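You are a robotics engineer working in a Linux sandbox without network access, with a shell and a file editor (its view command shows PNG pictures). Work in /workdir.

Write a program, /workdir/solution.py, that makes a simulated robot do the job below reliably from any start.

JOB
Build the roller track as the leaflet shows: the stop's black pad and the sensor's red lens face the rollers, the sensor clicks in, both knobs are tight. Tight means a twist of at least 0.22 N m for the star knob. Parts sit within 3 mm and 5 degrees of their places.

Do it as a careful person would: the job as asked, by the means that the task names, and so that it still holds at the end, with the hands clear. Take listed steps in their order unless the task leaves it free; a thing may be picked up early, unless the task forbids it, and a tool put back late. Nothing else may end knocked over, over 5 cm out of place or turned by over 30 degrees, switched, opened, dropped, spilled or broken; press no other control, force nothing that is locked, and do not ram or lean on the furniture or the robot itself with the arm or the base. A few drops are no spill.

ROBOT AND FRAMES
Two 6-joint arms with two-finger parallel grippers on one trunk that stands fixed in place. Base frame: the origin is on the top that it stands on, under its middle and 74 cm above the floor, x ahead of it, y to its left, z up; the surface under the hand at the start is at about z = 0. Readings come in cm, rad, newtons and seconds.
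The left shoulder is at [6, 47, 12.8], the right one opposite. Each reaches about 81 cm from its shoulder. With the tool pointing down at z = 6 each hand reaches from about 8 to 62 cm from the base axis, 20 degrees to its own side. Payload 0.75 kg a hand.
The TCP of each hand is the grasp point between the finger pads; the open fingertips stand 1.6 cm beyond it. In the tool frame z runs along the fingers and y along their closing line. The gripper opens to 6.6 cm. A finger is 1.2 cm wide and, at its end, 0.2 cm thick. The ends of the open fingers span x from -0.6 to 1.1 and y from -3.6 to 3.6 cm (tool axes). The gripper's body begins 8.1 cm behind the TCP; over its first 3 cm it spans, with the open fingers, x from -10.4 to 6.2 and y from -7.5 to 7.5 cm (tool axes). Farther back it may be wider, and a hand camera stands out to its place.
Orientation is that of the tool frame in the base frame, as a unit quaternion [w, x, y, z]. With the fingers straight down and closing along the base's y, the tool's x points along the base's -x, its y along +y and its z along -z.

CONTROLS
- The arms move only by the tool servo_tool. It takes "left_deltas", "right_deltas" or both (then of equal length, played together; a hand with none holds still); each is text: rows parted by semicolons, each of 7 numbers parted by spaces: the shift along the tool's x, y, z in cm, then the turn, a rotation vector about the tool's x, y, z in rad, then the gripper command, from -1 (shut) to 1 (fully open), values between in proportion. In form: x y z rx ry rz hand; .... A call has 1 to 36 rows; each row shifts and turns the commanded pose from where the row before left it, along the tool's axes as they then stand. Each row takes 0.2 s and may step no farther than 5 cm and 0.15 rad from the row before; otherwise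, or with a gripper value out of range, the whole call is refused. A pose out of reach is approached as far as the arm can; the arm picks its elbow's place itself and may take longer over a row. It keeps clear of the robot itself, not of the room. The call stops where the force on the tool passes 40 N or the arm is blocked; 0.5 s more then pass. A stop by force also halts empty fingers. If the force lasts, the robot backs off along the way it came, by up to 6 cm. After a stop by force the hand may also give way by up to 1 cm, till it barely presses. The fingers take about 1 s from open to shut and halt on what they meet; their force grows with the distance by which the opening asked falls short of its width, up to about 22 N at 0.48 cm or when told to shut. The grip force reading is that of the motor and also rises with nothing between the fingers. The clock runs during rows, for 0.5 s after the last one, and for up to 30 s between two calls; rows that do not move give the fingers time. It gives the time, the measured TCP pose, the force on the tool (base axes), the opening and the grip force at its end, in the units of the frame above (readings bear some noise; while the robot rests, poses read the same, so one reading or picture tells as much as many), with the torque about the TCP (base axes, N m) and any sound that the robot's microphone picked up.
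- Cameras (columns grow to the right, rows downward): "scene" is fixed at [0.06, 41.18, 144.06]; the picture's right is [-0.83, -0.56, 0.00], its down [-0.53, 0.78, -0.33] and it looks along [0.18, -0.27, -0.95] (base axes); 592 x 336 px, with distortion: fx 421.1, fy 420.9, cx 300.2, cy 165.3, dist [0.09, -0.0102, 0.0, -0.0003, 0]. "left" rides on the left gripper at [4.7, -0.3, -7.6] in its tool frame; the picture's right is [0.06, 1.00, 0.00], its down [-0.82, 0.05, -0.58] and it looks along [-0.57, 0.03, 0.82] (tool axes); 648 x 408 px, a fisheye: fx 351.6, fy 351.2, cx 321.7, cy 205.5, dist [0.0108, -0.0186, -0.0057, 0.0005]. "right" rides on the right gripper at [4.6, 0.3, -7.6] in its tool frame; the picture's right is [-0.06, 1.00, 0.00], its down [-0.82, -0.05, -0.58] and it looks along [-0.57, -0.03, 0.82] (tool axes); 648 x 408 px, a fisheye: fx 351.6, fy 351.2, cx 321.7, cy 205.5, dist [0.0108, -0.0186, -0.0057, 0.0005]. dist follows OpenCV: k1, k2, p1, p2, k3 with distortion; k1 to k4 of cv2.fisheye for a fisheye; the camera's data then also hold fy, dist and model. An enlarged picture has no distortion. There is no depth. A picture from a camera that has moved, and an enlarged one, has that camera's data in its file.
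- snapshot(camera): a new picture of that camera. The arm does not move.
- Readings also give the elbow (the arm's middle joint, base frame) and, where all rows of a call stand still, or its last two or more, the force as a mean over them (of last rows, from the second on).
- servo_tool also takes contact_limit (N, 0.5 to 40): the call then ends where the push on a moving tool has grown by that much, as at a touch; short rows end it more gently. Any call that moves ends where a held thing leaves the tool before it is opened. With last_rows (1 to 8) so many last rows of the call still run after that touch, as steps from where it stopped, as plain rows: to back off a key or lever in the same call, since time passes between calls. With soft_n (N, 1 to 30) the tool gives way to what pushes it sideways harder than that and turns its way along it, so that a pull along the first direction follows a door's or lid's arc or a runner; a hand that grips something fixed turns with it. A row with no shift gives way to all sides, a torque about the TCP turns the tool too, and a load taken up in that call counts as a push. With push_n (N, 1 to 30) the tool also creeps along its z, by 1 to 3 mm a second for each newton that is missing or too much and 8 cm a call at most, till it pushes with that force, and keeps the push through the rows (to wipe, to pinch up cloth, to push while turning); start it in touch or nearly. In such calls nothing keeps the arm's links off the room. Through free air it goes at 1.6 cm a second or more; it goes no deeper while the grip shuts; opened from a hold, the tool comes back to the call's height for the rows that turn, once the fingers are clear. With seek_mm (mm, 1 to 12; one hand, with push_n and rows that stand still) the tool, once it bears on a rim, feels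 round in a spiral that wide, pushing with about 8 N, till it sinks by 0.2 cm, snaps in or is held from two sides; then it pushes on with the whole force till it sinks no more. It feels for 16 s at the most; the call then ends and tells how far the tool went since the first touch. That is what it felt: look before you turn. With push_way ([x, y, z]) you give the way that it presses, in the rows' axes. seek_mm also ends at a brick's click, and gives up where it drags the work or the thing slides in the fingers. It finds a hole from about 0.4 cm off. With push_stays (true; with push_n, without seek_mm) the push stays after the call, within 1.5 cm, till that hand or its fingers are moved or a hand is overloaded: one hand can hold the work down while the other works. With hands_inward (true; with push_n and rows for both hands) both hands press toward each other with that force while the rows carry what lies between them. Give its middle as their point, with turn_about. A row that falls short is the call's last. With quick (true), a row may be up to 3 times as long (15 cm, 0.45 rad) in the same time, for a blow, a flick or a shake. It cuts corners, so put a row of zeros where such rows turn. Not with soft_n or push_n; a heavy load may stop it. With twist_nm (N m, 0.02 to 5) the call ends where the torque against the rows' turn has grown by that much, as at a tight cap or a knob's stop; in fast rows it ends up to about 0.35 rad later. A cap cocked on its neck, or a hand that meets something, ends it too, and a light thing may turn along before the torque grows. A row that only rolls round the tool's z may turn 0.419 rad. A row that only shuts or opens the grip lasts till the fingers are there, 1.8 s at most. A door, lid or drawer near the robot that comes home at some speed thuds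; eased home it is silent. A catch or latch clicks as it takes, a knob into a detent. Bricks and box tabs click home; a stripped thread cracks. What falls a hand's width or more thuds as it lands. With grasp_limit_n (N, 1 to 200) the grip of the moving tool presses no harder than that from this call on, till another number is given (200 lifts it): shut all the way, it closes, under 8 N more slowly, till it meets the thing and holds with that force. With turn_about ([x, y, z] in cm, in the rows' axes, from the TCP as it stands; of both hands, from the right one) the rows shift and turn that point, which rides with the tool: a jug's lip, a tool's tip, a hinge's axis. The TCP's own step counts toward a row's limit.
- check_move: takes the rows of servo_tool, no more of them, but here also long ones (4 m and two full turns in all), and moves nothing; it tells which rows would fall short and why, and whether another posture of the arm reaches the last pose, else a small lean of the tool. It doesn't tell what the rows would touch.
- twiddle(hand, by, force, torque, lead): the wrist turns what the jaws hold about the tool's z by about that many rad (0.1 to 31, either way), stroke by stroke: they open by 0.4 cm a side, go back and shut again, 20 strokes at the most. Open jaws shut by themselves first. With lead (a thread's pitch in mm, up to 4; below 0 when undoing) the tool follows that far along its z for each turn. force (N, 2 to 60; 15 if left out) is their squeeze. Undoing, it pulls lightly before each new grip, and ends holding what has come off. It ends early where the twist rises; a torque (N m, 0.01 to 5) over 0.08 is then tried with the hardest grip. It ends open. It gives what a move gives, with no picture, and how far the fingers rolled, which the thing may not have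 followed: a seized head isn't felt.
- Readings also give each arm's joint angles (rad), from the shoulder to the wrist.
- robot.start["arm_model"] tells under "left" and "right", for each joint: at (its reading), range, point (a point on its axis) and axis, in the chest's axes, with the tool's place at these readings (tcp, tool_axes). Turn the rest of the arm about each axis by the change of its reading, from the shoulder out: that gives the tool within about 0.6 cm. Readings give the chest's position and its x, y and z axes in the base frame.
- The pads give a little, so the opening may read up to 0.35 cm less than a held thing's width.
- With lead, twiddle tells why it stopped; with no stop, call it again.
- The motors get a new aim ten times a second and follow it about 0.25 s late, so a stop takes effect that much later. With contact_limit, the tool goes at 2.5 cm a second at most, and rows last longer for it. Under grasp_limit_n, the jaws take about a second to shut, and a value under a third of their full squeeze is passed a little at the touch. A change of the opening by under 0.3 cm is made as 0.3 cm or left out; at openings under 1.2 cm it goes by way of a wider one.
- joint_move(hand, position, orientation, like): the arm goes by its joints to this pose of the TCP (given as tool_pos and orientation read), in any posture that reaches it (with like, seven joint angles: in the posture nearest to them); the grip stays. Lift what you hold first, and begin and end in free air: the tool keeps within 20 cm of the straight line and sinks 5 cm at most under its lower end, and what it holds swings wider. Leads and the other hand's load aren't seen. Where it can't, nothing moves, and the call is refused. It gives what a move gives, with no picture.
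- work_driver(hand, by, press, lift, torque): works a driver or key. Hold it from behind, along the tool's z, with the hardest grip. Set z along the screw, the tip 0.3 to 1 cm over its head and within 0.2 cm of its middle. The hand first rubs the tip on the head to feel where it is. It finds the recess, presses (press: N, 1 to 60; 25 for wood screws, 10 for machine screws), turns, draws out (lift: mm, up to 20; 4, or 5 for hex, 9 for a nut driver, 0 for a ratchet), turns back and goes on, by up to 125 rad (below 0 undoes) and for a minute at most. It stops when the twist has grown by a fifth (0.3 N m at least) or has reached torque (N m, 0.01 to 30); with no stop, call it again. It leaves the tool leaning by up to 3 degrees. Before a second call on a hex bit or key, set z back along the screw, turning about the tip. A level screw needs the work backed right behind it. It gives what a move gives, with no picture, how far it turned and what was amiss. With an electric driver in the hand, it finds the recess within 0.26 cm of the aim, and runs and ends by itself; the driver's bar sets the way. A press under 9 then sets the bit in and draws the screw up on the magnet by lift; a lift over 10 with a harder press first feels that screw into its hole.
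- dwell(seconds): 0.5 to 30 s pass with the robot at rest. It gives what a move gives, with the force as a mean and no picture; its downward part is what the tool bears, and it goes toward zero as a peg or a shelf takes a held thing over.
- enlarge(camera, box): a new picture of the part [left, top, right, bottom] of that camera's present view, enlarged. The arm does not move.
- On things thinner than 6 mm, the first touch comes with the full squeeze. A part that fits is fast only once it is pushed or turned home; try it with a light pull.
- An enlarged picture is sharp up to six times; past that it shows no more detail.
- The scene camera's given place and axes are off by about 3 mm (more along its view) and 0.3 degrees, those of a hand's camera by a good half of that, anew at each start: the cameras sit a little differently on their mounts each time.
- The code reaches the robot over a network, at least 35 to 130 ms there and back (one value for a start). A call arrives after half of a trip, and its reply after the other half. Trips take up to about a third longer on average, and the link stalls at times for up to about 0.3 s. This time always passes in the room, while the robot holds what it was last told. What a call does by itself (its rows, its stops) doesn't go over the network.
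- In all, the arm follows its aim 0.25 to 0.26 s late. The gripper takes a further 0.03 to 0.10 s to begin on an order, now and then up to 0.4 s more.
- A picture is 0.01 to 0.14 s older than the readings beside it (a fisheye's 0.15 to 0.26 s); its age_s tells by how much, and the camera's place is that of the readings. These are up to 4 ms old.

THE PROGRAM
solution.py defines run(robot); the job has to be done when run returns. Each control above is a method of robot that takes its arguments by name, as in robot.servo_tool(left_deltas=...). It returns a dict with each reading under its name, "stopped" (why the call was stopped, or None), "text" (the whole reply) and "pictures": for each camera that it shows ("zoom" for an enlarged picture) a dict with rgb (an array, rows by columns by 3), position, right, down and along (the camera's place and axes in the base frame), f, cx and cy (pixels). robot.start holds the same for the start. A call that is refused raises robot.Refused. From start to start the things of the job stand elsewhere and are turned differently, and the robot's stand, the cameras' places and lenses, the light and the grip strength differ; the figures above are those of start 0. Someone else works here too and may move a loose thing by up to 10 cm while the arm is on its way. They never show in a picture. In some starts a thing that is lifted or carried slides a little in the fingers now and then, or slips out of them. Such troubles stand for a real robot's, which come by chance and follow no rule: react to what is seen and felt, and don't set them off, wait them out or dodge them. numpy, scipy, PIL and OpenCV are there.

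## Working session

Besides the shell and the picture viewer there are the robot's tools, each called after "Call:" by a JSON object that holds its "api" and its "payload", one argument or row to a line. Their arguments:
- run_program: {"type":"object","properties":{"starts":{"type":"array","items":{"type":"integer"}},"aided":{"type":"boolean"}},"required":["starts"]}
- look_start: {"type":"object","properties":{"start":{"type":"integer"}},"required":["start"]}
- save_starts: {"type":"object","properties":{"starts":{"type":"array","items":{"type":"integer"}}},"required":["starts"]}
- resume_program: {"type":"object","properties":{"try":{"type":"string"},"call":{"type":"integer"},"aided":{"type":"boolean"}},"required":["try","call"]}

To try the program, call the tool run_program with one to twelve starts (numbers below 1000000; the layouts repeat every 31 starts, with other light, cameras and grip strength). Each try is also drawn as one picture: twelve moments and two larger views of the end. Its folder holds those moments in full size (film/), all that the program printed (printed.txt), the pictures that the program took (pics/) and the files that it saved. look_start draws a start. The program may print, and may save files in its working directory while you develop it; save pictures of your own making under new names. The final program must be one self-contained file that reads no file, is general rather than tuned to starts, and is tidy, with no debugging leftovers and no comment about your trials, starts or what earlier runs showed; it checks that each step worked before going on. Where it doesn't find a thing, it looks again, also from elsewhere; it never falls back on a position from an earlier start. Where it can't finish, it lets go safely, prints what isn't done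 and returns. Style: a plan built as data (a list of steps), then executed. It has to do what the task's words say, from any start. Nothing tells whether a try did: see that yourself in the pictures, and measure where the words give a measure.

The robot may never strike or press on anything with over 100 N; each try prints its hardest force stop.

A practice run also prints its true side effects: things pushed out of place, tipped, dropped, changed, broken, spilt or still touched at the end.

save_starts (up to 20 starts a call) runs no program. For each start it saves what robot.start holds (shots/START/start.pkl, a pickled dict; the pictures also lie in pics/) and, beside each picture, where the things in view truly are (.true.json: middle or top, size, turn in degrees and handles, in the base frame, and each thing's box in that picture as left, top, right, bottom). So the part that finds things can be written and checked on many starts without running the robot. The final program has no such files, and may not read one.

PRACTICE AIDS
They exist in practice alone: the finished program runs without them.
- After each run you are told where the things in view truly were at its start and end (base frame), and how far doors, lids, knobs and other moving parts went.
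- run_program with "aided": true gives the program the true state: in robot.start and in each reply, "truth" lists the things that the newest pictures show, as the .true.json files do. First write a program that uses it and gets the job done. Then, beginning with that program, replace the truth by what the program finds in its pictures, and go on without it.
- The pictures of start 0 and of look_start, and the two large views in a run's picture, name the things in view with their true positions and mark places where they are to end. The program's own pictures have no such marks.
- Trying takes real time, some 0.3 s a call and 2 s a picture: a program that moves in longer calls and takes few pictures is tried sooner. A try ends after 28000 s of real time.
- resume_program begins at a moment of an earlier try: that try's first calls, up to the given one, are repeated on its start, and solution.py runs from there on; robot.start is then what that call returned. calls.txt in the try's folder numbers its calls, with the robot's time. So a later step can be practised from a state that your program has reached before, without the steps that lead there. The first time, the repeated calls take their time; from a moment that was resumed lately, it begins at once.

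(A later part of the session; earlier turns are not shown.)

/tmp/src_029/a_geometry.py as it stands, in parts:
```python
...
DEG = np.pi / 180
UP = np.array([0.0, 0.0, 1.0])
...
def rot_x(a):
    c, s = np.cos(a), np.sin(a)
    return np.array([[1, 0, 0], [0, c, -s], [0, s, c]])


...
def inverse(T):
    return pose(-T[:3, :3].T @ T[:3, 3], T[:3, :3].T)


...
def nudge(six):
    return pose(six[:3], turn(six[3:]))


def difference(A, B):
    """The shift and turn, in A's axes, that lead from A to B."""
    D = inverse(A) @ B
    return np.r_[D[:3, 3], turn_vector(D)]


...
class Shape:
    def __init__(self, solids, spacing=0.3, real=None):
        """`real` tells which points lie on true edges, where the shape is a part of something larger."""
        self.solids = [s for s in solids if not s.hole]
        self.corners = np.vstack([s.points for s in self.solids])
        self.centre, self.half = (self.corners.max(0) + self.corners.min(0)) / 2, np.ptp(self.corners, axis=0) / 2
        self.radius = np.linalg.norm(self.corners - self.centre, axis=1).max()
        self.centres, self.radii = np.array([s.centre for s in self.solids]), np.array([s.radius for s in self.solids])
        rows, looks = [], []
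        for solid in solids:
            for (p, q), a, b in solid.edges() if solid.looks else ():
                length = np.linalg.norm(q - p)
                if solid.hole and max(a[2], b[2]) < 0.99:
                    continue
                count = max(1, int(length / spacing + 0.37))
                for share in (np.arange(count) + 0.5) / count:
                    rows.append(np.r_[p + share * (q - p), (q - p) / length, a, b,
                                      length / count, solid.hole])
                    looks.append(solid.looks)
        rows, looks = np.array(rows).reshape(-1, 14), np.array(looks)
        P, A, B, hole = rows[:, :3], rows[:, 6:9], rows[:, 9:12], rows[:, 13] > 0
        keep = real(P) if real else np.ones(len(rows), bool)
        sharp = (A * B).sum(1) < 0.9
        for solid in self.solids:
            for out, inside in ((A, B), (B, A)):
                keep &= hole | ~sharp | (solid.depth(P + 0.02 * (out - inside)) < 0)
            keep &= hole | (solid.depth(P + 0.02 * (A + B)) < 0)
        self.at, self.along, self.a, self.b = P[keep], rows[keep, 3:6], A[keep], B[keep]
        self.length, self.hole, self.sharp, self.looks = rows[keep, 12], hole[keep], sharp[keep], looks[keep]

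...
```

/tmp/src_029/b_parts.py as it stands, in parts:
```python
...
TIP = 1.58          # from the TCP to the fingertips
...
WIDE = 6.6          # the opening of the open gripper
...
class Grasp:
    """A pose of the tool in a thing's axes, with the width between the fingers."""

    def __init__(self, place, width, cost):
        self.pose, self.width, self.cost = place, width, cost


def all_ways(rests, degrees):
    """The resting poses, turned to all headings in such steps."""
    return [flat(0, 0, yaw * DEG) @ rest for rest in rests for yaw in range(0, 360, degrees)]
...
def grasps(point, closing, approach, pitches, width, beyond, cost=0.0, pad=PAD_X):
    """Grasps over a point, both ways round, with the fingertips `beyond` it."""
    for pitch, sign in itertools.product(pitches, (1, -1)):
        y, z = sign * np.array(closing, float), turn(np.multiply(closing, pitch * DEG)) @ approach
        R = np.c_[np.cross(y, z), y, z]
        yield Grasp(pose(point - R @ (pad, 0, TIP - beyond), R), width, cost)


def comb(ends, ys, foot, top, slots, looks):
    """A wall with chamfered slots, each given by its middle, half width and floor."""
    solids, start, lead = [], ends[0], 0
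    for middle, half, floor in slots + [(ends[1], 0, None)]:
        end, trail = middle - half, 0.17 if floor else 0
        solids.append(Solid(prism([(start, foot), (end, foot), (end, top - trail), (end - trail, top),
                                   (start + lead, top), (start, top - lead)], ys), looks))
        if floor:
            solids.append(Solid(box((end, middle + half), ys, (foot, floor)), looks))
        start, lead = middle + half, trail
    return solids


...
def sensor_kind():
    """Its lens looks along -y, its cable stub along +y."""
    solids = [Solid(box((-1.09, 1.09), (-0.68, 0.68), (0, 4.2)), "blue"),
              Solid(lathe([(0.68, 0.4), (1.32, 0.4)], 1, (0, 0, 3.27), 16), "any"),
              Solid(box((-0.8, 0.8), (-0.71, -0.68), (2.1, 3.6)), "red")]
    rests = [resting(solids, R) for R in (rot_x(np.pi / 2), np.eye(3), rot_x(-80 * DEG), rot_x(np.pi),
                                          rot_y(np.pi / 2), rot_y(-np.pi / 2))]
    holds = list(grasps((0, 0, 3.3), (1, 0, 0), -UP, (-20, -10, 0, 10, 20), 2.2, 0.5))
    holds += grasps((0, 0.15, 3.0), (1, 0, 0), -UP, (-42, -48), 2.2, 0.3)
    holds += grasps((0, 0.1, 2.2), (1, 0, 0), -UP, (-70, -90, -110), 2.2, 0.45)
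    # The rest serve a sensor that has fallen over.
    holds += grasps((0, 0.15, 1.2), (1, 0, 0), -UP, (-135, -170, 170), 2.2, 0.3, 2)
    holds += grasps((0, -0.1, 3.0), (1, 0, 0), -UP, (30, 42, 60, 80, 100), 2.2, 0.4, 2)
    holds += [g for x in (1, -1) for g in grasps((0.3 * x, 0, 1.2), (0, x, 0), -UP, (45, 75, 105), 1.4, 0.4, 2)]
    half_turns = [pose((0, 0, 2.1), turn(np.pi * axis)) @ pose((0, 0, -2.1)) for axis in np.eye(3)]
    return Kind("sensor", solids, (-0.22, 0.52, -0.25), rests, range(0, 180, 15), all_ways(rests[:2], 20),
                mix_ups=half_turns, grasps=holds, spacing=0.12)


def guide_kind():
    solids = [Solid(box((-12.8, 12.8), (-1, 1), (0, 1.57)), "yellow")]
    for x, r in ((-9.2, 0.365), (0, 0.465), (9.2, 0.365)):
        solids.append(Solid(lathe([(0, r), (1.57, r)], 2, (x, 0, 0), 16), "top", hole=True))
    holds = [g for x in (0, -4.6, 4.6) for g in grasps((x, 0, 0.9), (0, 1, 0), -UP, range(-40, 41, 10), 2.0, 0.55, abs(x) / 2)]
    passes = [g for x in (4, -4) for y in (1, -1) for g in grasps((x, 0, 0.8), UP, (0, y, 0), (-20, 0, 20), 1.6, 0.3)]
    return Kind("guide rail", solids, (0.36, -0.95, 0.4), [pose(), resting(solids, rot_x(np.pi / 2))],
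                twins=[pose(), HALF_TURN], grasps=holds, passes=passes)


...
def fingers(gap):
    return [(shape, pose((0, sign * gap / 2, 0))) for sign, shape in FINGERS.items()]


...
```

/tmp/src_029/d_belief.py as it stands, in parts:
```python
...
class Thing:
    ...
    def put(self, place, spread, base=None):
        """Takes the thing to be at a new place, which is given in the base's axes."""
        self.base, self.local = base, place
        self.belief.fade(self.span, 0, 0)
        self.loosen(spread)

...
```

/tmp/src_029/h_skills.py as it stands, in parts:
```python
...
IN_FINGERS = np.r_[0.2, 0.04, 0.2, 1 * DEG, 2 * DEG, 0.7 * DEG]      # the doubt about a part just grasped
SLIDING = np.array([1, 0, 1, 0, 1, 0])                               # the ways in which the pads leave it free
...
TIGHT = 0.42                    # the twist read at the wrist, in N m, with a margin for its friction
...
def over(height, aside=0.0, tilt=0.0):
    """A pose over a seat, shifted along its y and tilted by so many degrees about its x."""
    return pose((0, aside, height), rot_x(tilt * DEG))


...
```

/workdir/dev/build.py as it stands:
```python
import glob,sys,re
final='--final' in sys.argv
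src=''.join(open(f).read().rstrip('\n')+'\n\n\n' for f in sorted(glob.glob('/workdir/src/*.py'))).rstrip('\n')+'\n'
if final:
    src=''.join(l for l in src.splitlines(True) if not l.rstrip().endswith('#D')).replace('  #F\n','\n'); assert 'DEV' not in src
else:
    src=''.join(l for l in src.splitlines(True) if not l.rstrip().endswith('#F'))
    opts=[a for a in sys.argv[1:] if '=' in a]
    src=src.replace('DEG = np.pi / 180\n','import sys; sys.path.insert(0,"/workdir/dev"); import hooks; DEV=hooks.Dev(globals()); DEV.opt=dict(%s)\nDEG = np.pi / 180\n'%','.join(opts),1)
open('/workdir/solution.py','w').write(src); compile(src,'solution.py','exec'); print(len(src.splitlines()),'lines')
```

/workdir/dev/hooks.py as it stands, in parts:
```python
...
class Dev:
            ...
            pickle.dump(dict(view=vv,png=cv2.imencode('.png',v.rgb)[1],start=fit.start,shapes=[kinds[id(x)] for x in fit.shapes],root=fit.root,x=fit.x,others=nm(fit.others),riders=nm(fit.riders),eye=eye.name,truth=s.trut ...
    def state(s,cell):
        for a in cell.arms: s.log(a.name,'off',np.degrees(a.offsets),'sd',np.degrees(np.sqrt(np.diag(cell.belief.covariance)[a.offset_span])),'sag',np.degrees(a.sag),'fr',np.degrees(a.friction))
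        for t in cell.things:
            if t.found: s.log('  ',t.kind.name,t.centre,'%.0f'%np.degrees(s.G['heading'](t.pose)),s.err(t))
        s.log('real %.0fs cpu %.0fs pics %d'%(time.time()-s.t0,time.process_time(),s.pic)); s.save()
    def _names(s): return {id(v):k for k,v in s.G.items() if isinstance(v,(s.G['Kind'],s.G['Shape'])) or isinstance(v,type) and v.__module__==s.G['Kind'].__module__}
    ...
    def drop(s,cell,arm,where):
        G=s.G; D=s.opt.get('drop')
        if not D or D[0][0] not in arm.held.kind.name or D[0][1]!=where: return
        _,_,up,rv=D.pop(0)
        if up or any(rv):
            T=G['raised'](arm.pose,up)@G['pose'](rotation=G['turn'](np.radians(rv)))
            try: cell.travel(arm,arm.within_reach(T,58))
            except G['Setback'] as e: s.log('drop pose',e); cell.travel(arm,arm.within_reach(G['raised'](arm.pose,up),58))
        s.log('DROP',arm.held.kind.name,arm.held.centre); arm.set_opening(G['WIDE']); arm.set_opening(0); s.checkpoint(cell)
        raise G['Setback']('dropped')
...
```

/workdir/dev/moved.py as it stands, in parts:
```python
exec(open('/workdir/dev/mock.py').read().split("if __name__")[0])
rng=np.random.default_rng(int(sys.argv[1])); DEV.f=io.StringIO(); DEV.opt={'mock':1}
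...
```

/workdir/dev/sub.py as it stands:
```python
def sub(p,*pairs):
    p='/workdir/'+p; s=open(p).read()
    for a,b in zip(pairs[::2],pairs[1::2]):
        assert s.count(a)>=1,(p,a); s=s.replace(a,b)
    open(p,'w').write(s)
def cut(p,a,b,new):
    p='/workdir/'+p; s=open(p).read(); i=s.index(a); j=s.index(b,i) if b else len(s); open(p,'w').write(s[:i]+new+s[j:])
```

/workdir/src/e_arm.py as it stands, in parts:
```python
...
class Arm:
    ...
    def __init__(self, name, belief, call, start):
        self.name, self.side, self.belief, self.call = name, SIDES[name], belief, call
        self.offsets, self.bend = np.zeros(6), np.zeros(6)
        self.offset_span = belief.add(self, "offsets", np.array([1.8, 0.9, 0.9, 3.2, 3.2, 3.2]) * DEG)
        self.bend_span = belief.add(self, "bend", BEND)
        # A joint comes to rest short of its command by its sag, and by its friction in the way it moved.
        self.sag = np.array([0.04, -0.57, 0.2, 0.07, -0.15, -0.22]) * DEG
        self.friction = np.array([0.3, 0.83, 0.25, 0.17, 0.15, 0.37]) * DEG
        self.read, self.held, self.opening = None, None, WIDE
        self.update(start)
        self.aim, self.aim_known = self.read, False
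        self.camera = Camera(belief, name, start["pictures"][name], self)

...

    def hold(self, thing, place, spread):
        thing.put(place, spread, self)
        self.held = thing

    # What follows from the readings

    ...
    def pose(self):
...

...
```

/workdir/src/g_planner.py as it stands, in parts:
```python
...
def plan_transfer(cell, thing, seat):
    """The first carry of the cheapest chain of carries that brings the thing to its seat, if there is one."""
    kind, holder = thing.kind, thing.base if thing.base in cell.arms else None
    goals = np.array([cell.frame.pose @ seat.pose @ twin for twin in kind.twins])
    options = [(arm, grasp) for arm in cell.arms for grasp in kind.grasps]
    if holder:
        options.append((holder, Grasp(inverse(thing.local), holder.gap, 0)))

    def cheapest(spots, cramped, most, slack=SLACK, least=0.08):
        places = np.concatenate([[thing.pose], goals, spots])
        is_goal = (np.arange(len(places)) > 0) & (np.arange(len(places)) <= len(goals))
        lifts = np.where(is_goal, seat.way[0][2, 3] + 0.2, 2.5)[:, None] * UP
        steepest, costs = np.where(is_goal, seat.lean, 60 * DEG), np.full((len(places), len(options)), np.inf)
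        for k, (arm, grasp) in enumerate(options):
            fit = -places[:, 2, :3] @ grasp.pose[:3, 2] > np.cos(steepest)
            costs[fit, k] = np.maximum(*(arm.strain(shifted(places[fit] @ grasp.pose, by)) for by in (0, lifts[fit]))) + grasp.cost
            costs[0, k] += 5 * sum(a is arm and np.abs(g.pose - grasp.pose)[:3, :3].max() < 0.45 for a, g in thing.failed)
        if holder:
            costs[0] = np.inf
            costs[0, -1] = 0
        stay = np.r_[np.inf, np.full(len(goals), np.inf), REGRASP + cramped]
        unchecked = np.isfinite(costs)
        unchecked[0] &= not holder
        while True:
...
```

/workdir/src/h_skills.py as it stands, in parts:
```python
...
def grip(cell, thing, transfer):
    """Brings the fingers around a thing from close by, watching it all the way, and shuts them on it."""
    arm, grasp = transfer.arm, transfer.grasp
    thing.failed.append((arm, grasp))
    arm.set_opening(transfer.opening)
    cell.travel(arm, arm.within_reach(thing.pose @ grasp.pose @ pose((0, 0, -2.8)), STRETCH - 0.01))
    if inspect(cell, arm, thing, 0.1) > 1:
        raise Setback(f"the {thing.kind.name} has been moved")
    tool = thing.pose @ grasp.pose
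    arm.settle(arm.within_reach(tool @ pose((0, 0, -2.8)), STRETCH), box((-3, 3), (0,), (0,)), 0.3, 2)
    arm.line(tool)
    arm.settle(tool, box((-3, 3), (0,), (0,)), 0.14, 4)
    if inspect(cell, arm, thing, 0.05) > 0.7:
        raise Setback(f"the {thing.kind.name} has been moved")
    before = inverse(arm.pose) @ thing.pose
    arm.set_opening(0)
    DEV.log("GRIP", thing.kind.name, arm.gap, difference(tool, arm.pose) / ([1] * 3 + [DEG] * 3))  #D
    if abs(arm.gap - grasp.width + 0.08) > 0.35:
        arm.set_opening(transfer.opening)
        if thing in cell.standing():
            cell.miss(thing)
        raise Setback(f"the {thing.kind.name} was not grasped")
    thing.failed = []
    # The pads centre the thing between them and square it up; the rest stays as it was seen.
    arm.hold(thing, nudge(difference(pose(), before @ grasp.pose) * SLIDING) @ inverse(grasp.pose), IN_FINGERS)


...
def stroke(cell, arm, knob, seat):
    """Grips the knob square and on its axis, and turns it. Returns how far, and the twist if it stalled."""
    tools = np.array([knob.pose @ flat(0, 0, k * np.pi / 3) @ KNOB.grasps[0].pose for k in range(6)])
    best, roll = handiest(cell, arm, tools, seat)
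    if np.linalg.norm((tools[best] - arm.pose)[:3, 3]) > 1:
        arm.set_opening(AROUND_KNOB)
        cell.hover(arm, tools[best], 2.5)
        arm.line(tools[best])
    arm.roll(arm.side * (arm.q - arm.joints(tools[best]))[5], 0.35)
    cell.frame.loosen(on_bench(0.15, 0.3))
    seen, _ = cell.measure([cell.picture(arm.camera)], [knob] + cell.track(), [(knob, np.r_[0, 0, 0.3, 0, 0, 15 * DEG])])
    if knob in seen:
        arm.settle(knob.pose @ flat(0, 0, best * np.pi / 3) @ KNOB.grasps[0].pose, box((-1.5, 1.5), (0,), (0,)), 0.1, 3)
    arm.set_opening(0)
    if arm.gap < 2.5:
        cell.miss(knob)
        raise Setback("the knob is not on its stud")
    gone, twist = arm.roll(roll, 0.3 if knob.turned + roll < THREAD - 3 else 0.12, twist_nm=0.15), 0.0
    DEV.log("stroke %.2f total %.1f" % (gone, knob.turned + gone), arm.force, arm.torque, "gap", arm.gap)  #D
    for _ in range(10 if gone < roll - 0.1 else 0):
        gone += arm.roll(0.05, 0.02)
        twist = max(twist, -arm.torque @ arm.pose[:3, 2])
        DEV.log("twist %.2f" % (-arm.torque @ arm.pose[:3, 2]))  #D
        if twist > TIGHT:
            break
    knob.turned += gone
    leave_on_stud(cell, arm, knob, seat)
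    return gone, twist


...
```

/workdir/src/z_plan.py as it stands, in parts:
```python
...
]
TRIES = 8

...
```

```bash
cd /workdir && cat > /tmp/e.py <<'E'
import sys; sys.path.insert(0,'/workdir/dev')
from sub import sub
sub('src/a_geometry.py',
'''        """`real` tells which points lie on true edges, where the shape is a part of something larger."""
        self.solids = [s for s in solids if not s.hole]
''','''        """`real` tells which points lie on true edges, where the shape is a part of something larger."""
        self.solids = [s for s in solids if not s.hole and s.half.min() > 0.01]     # the others only show their edges
''')
sub('src/b_parts.py',
'''    """A pose of the tool in a thing's axes, with the width between the fingers."""

    def __init__(self, place, width, cost):
        self.pose, self.width, self.cost = place, width, cost
''','''    """A pose of the tool in a thing's axes, with the width between the fingers.

    A grasp that is askew only serves to fetch a thing from a place that is hard to reach.
    """

    def __init__(self, place, width, cost, askew=False):
        self.pose, self.width, self.cost, self.askew = place, width, cost, askew
''',
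'''def comb(''','''def askew(holds, degrees):
    """The grasps, leaning to either side about their fingertips."""
    tips = pose((0, 0, TIP - 0.25))
    for grasp, sign in itertools.product(holds, (1, -1)):
        place = grasp.pose @ pose((0, 0, TIP - 0.75), rot_x(sign * degrees * DEG)) @ inverse(tips)
        yield Grasp(place, grasp.width + 0.25, grasp.cost + 2, askew=True)


def comb(''',
'''    # The rest serve a sensor that has fallen over.
''','''    # The rest serve a sensor that lies far out or has fallen over.
    holds += grasps((0, 0.1, 2.1), UP, (0, -1, 0), (-40, -20, 20, 40), 4.2, 0.35, 2)
''',
'''    passes = [g for x in (4, -4) for y in (1, -1)''','''    holds += askew([g for x in (-3, 3) for g in grasps((x, 0, 0.9), (0, 1, 0), -UP, (-30, 0, 30), 2.0, 0.55)], 22)
    passes = [g for x in (4, -4) for y in (1, -1)''')
sub('src/g_planner.py',
'''        options.append((holder, Grasp(inverse(thing.local), holder.gap, 0)))
''','''        options.append((holder, Grasp(inverse(thing.local), holder.gap, 0, holder.grasp.askew)))
''',
'''            fit = -places[:, 2, :3] @ grasp.pose[:3, 2] > np.cos(steepest)
''','''            fit = (-places[:, 2, :3] @ grasp.pose[:3, 2] > np.cos(steepest)) & ~(is_goal & grasp.askew)
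''')
sub('src/e_arm.py',
'''        self.read, self.held, self.opening = None, None, WIDE
''','''        self.read, self.held, self.grasp, self.opening = None, None, None, WIDE
''',
'''    def hold(self, thing, place, spread):
        thing.put(place, spread, self)
        self.held = thing

''','')
sub('src/h_skills.py',
'''    thing.failed = []
''','''    arm.held, arm.grasp, thing.failed = thing, grasp, []
''',
'''    arm.hold(thing, nudge(difference(pose(), before @ grasp.pose) * SLIDING) @ inverse(grasp.pose), IN_FINGERS)
''','''    thing.put(nudge(difference(pose(), before @ grasp.pose) * SLIDING) @ inverse(grasp.pose), IN_FINGERS, arm)
''',
'''    for _ in range(10 if gone < roll - 0.1 else 0):''','''    for _ in range(12 if gone < roll - 0.1 else 0):''',
'''        if twist > TIGHT:
            break
    knob.turned''','''        if twist > TIGHT + 0.08:
            break
    knob.turned''')
sub('src/z_plan.py','TRIES = 8','TRIES = 12')
E
python3 /tmp/e.py; grep -n "hold(" src/*.py; export OMP_NUM_THREADS=1 OPENBLAS_NUM_THREADS=1; python3 dev/moved.py 1 450 > /tmp/f1 2>&1 & python3 dev/moved.py 2 450 > /tmp/f2 2>&1; wait; cat /tmp/f1 /tmp/f2 | sort -k2,3
```

```text
{'sensor': (130, 130), 'end stop': (68, 68), 'guide rail': (99, 99), 'star knob': (116, 116)}
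{'guide rail': (101, 101), 'sensor': (116, 116), 'star knob': (109, 109), 'end stop': (43, 43)}
```

```bash
cd /workdir && cat > /tmp/e.py <<'E'
import sys; sys.path.insert(0,'/workdir/dev')
from sub import sub,cut
cut('src/b_parts.py','def askew(','def comb(','''def askew(holds, degrees):
    """The grasps, drawn back a little and leaning to either side about their fingertips."""
    for grasp, sign in itertools.product(holds, (1, -1)):
        place = grasp.pose @ pose((0, 0, TIP - 0.47), rot_x(sign * degrees * DEG)) @ pose((0, 0, -TIP))
        yield Grasp(place, grasp.width + 0.15, grasp.cost + 2, askew=True)


''')
sub('src/b_parts.py','2.0, 0.55)], 22)','2.0, 0.55)], 20)')
sub('dev/hooks.py',"""        G=s.G; D=s.opt.get('drop')
""","""        G=s.G; D=s.opt.get('drop')
        for g in arm.held.kind.grasps: g.cost=getattr(g,'cost0',g.cost)
""","""    def state(s,cell):
""","""    def state(s,cell):
        if s.opt.pop('force',0):
            for g in s.G['GUIDE'].grasps+s.G['SENSOR'].grasps:
                if not (g.askew or g.width>4): g.cost0=g.cost; g.cost+=50
""")
E
python3 /tmp/e.py; python3 dev/build.py 'steps=[7,8,9,10]' force=1 untwist=1
```

```text
2206 lines
```

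Call:
{"api": "run_program", "payload": {
  "starts": [93,94,95,97],
  "aided": true
}}

```text
start 93: the program ran to its end; ended at 566 s after 365 calls; force stops 0; side effects: none; picture: runs/031_start93/film.png
truly, at the start (base frame, cm): track frame middle [28.9, 3.7, 3.2], turned -82.0 degrees; steel roller middle [34.7, 38.3, 2.2], turned -90.0 degrees; steel roller middle [27.3, -21.6, 2.2], turned -93.0 degrees; steel roller middle [34.8, 27.1, 2.2], turned -90.0 degrees; steel roller middle [26.7, -32.8, 2.2], turned -93.0 degrees; brake roller middle [34.7, 32.7, 2.2], turned -90.0 degrees; brake roller middle [27.0, -27.2, 2.2], turned -93.0 degrees; end stop middle [35.2, -46.7, 2.5], turned -100.0 degrees; guide rail middle [51.5, 26.4, 0.8], turned 87.0 degrees; guide rail middle [56.5, -8.9, 0.8], turned -91.0 degrees; star knob middle [34.2, 46.4, 1.3], turned -68.0 degrees; star knob middle [30.8, 53.0, 1.3], turned -79.0 degrees; photo sensor middle [65.7, -26.2, 1.0], turned -32.0 degrees; roller cradle middle [27.0, -27.3, 1.3], turned -93.0 degrees; roller cradle middle [34.7, 32.6, 1.3], turned -90.0 degrees; leaflet middle [69.5, 3.7, 13.3], turned -90.0 degrees
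truly, at the end (base frame, cm): track frame middle [28.9, 3.7, 3.2], turned -82.0 degrees; steel roller middle [34.7, 38.3, 2.2], turned -90.0 degrees; steel roller middle [27.3, -21.6, 2.2], turned -93.0 degrees; steel roller middle [34.8, 27.1, 2.2], turned -90.0 degrees; steel roller middle [26.7, -32.8, 2.2], turned -93.0 degrees; brake roller middle [34.7, 32.7, 2.2], turned -90.0 degrees; brake roller middle [27.0, -27.2, 2.2], turned -93.0 degrees; end stop middle [35.2, -46.7, 2.5], turned -100.0 degrees; guide rail middle [38.4, 7.3, 4.9], turned 98.0 degrees; guide rail middle [15.9, 4.1, 4.9], turned -82.0 degrees; star knob middle [38.5, 7.3, 6.9], turned 167.0 degrees; star knob middle [30.8, 53.0, 1.3], turned -79.0 degrees; photo sensor middle [43.4, -5.8, 4.3], turned -82.0 degrees; roller cradle middle [34.7, 32.6, 1.3], turned -90.0 degrees; roller cradle middle [27.0, -27.3, 1.3], turned -93.0 degrees
The roller track is built.

start 94: the program ran to its end; ended at 644 s after 398 calls; force stops 0; side effects: none; picture: runs/031_start94/film.png
truly, at the start (base frame, cm): track frame middle [27.0, 3.8, 3.2], turned -3.0 degrees; steel roller middle [34.8, 34.6, 2.2], turned -89.0 degrees; steel roller middle [36.0, -18.1, 2.2], turned -89.0 degrees; steel roller middle [35.1, 23.4, 2.2], turned -89.0 degrees; steel roller middle [36.1, -29.3, 2.2], turned -89.0 degrees; brake roller middle [34.9, 29.0, 2.2], turned -89.0 degrees; brake roller middle [36.1, -23.7, 2.2], turned -89.0 degrees; end stop middle [40.6, -46.9, 2.5], turned -171.0 degrees; guide rail middle [54.6, 44.0, 0.8], turned -7.0 degrees; guide rail middle [51.9, -15.6, 0.8], turned 93.0 degrees; star knob middle [53.7, 33.6, 1.3], turned -86.0 degrees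; star knob middle [53.2, 25.2, 1.3], turned 102.0 degrees; photo sensor middle [61.9, -34.9, 1.0], turned 66.0 degrees; roller cradle middle [36.1, -23.7, 1.3], turned -89.0 degrees; roller cradle middle [35.0, 28.9, 1.3], turned -89.0 degrees; leaflet middle [68.7, 5.3, 13.3], turned -92.0 degrees
truly, at the end (base frame, cm): track frame middle [26.9, 3.8, 3.2], turned -3.0 degrees; steel roller middle [34.8, 34.6, 2.2], turned -89.0 degrees; steel roller middle [36.0, -18.1, 2.2], turned -89.0 degrees; steel roller middle [35.1, 23.4, 2.2], turned -89.0 degrees; steel roller middle [36.1, -29.3, 2.2], turned -89.0 degrees; brake roller middle [34.9, 29.0, 2.2], turned -89.0 degrees; brake roller middle [36.0, -23.7, 2.2], turned -89.0 degrees; end stop middle [40.6, -46.9, 2.5], turned -171.0 degrees; guide rail middle [24.0, -8.8, 4.9], turned 177.0 degrees; guide rail middle [25.2, 13.9, 4.9], turned -3.0 degrees; star knob middle [53.7, 33.6, 1.3], turned -86.0 degrees; star knob middle [25.1, 13.9, 6.9], turned 93.0 degrees; photo sensor middle [38.9, 16.3, 4.3], turned -3.0 degrees; roller cradle middle [35.0, 28.9, 1.3], turned -89.0 degrees; roller cradle middle [36.1, -23.7, 1.3], turned -89.0 degrees
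The roller track is built.

start 95: the program ran to its end; ended at 681 s after 398 calls; force stops 0; side effects: none; picture: runs/031_start95/film.png
truly, at the start (base frame, cm): track frame middle [29.1, 2.5, 3.2], turned -89.0 degrees; steel roller middle [32.1, 35.8, 2.2], turned -85.0 degrees; steel roller middle [28.3, -23.0, 2.2], turned -96.0 degrees; steel roller middle [33.1, 24.6, 2.2], turned -85.0 degrees; steel roller middle [27.3, -34.1, 2.2], turned -96.0 degrees; brake roller middle [32.6, 30.2, 2.2], turned -85.0 degrees; brake roller middle [27.8, -28.5, 2.2], turned -96.0 degrees; end stop middle [38.6, -41.2, 2.5], turned 92.0 degrees; guide rail middle [50.8, 29.0, 0.8], turned -84.0 degrees; guide rail middle [48.7, -12.4, 0.8], turned -98.0 degrees; star knob middle [34.7, 47.3, 1.3], turned 57.0 degrees; star knob middle [60.6, 30.1, 1.3], turned -120.0 degrees; photo sensor middle [47.8, -35.2, 1.0], turned 100.0 degrees; roller cradle middle [27.8, -28.6, 1.3], turned -96.0 degrees; roller cradle middle [32.6, 30.1, 1.3], turned -85.0 degrees; leaflet middle [67.7, 1.2, 13.3], turned -89.0 degrees
truly, at the end (base frame, cm): track frame middle [29.1, 2.6, 3.2], turned -89.0 degrees; steel roller middle [32.1, 35.8, 2.2], turned -85.0 degrees; steel roller middle [28.3, -23.0, 2.2], turned -96.0 degrees; steel roller middle [33.1, 24.6, 2.2], turned -85.0 degrees; steel roller middle [27.3, -34.1, 2.2], turned -96.0 degrees; brake roller middle [32.6, 30.2, 2.2], turned -85.0 degrees; brake roller middle [27.8, -28.5, 2.2], turned -96.0 degrees; end stop middle [38.6, -41.2, 2.5], turned 92.0 degrees; guide rail middle [16.2, 4.6, 4.9], turned 91.0 degrees; guide rail middle [39.0, 5.1, 4.9], turned -89.0 degrees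; star knob middle [34.7, 47.3, 1.3], turned 57.0 degrees; star knob middle [39.0, 5.1, 6.9], turned -146.0 degrees; photo sensor middle [42.3, -8.5, 4.3], turned -88.0 degrees; roller cradle middle [32.6, 30.1, 1.3], turned -85.0 degrees; roller cradle middle [27.8, -28.6, 1.3], turned -96.0 degrees
sensor clicked in: the end stop is not where it was
The roller track is built.

start 97: the program ran to its end; ended at 635 s after 398 calls; force stops 0; side effects: none; picture: runs/031_start97/film.png
truly, at the start (base frame, cm): track frame middle [27.4, -6.7, 3.2], turned -162.0 degrees; steel roller middle [23.0, 27.3, 2.2], turned -90.0 degrees; steel roller middle [35.2, -31.7, 2.2], turned -83.0 degrees; steel roller middle [22.9, 16.1, 2.2], turned -90.0 degrees; steel roller middle [36.5, -42.9, 2.2], turned -83.0 degrees; brake roller middle [22.9, 21.7, 2.2], turned -90.0 degrees; brake roller middle [35.8, -37.3, 2.2], turned -83.0 degrees; end stop middle [30.6, -55.2, 2.5], turned 78.0 degrees; guide rail middle [54.0, 15.2, 0.8], turned -86.0 degrees; guide rail middle [53.3, -24.8, 0.8], turned -85.0 degrees; star knob middle [48.6, 42.8, 1.3], turned 67.0 degrees; star knob middle [38.5, 41.8, 1.3], turned 121.0 degrees; photo sensor middle [64.5, -35.4, 1.0], turned -84.0 degrees; roller cradle middle [35.8, -37.4, 1.3], turned -83.0 degrees; roller cradle middle [22.9, 21.6, 1.3], turned -90.0 degrees
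truly, at the end (base frame, cm): track frame middle [27.4, -6.8, 3.2], turned -162.0 degrees; steel roller middle [23.0, 27.3, 2.2], turned -90.0 degrees; steel roller middle [35.2, -31.7, 2.2], turned -83.0 degrees; steel roller middle [22.9, 16.1, 2.2], turned -90.0 degrees; steel roller middle [36.5, -42.9, 2.2], turned -83.0 degrees; brake roller middle [22.9, 21.7, 2.2], turned -90.0 degrees; brake roller middle [35.8, -37.3, 2.2], turned -83.0 degrees; end stop middle [30.6, -55.2, 2.5], turned 78.0 degrees; guide rail middle [25.6, 6.1, 4.9], turned 18.0 degrees; guide rail middle [32.6, -15.6, 4.9], turned 18.0 degrees; star knob middle [48.6, 42.8, 1.3], turned 67.0 degrees; star knob middle [32.5, -15.6, 6.9], turned 55.0 degrees; photo sensor middle [20.4, -22.6, 4.3], turned -161.0 degrees; roller cradle middle [35.8, -37.4, 1.3], turned -83.0 degrees; roller cradle middle [22.9, 21.6, 1.3], turned -90.0 degrees
The roller track is built.
```

```bash
cd /workdir; ls runs | tail -30; wc -l src/*.py; cat dev/lg.sh; cat dev/build.py
```

```text
026_start9
027_start8
028_start31
028_start33
028_start35
028_start37
029_start32
029_start34
029_start36
029_start38
029_start39
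029_start41
029_start42
029_start43
029_start45
029_start62
029_start64
029_start66
030_start63
030_start65
030_start67
030_start68
030_start69
030_start70
030_start71
030_start72
031_start93
031_start94
031_start95
031_start97
   237 src/a_geometry.py
   226 src/b_parts.py
   313 src/c_vision.py
   130 src/d_belief.py
   271 src/e_arm.py
   391 src/f_cell.py
   123 src/g_planner.py
   406 src/h_skills.py
   101 src/z_plan.py
  2198 total
#!/bin/bash
# lg.sh RUN [pattern] [width]
for d in /workdir/runs/$1*; do echo "## $d"; grep -E "${2:-STEP|GRIP|gate|down|SEATED|CAUGHT|sought|>>|SETB|real|pressed|touch|turned|pulled|PEEK|NOT F}" $d/dev.log | sed -E "s/'push_way': \[[^]]*\]//; s/\|stopped in row.*//; s/; the commanded pose is now the measured one//; s/left joints allow.*//" | cut -c1-${3:-210}; done
import glob,sys,re
final='--final' in sys.argv
src=''.join(open(f).read().rstrip('\n')+'\n\n\n' for f in sorted(glob.glob('/workdir/src/*.py'))).rstrip('\n')+'\n'
if final:
    src=''.join(l for l in src.splitlines(True) if not l.rstrip().endswith('#D')).replace('  #F\n','\n'); assert 'DEV' not in src
else:
    src=''.join(l for l in src.splitlines(True) if not l.rstrip().endswith('#F'))
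    opts=[a for a in sys.argv[1:] if '=' in a]
    src=src.replace('DEG = np.pi / 180\n','import sys; sys.path.insert(0,"/workdir/dev"); import hooks; DEV=hooks.Dev(globals()); DEV.opt=dict(%s)\nDEG = np.pi / 180\n'%','.join(opts),1)
open('/workdir/solution.py','w').write(src); compile(src,'solution.py','exec'); print(len(src.splitlines()),'lines')
```

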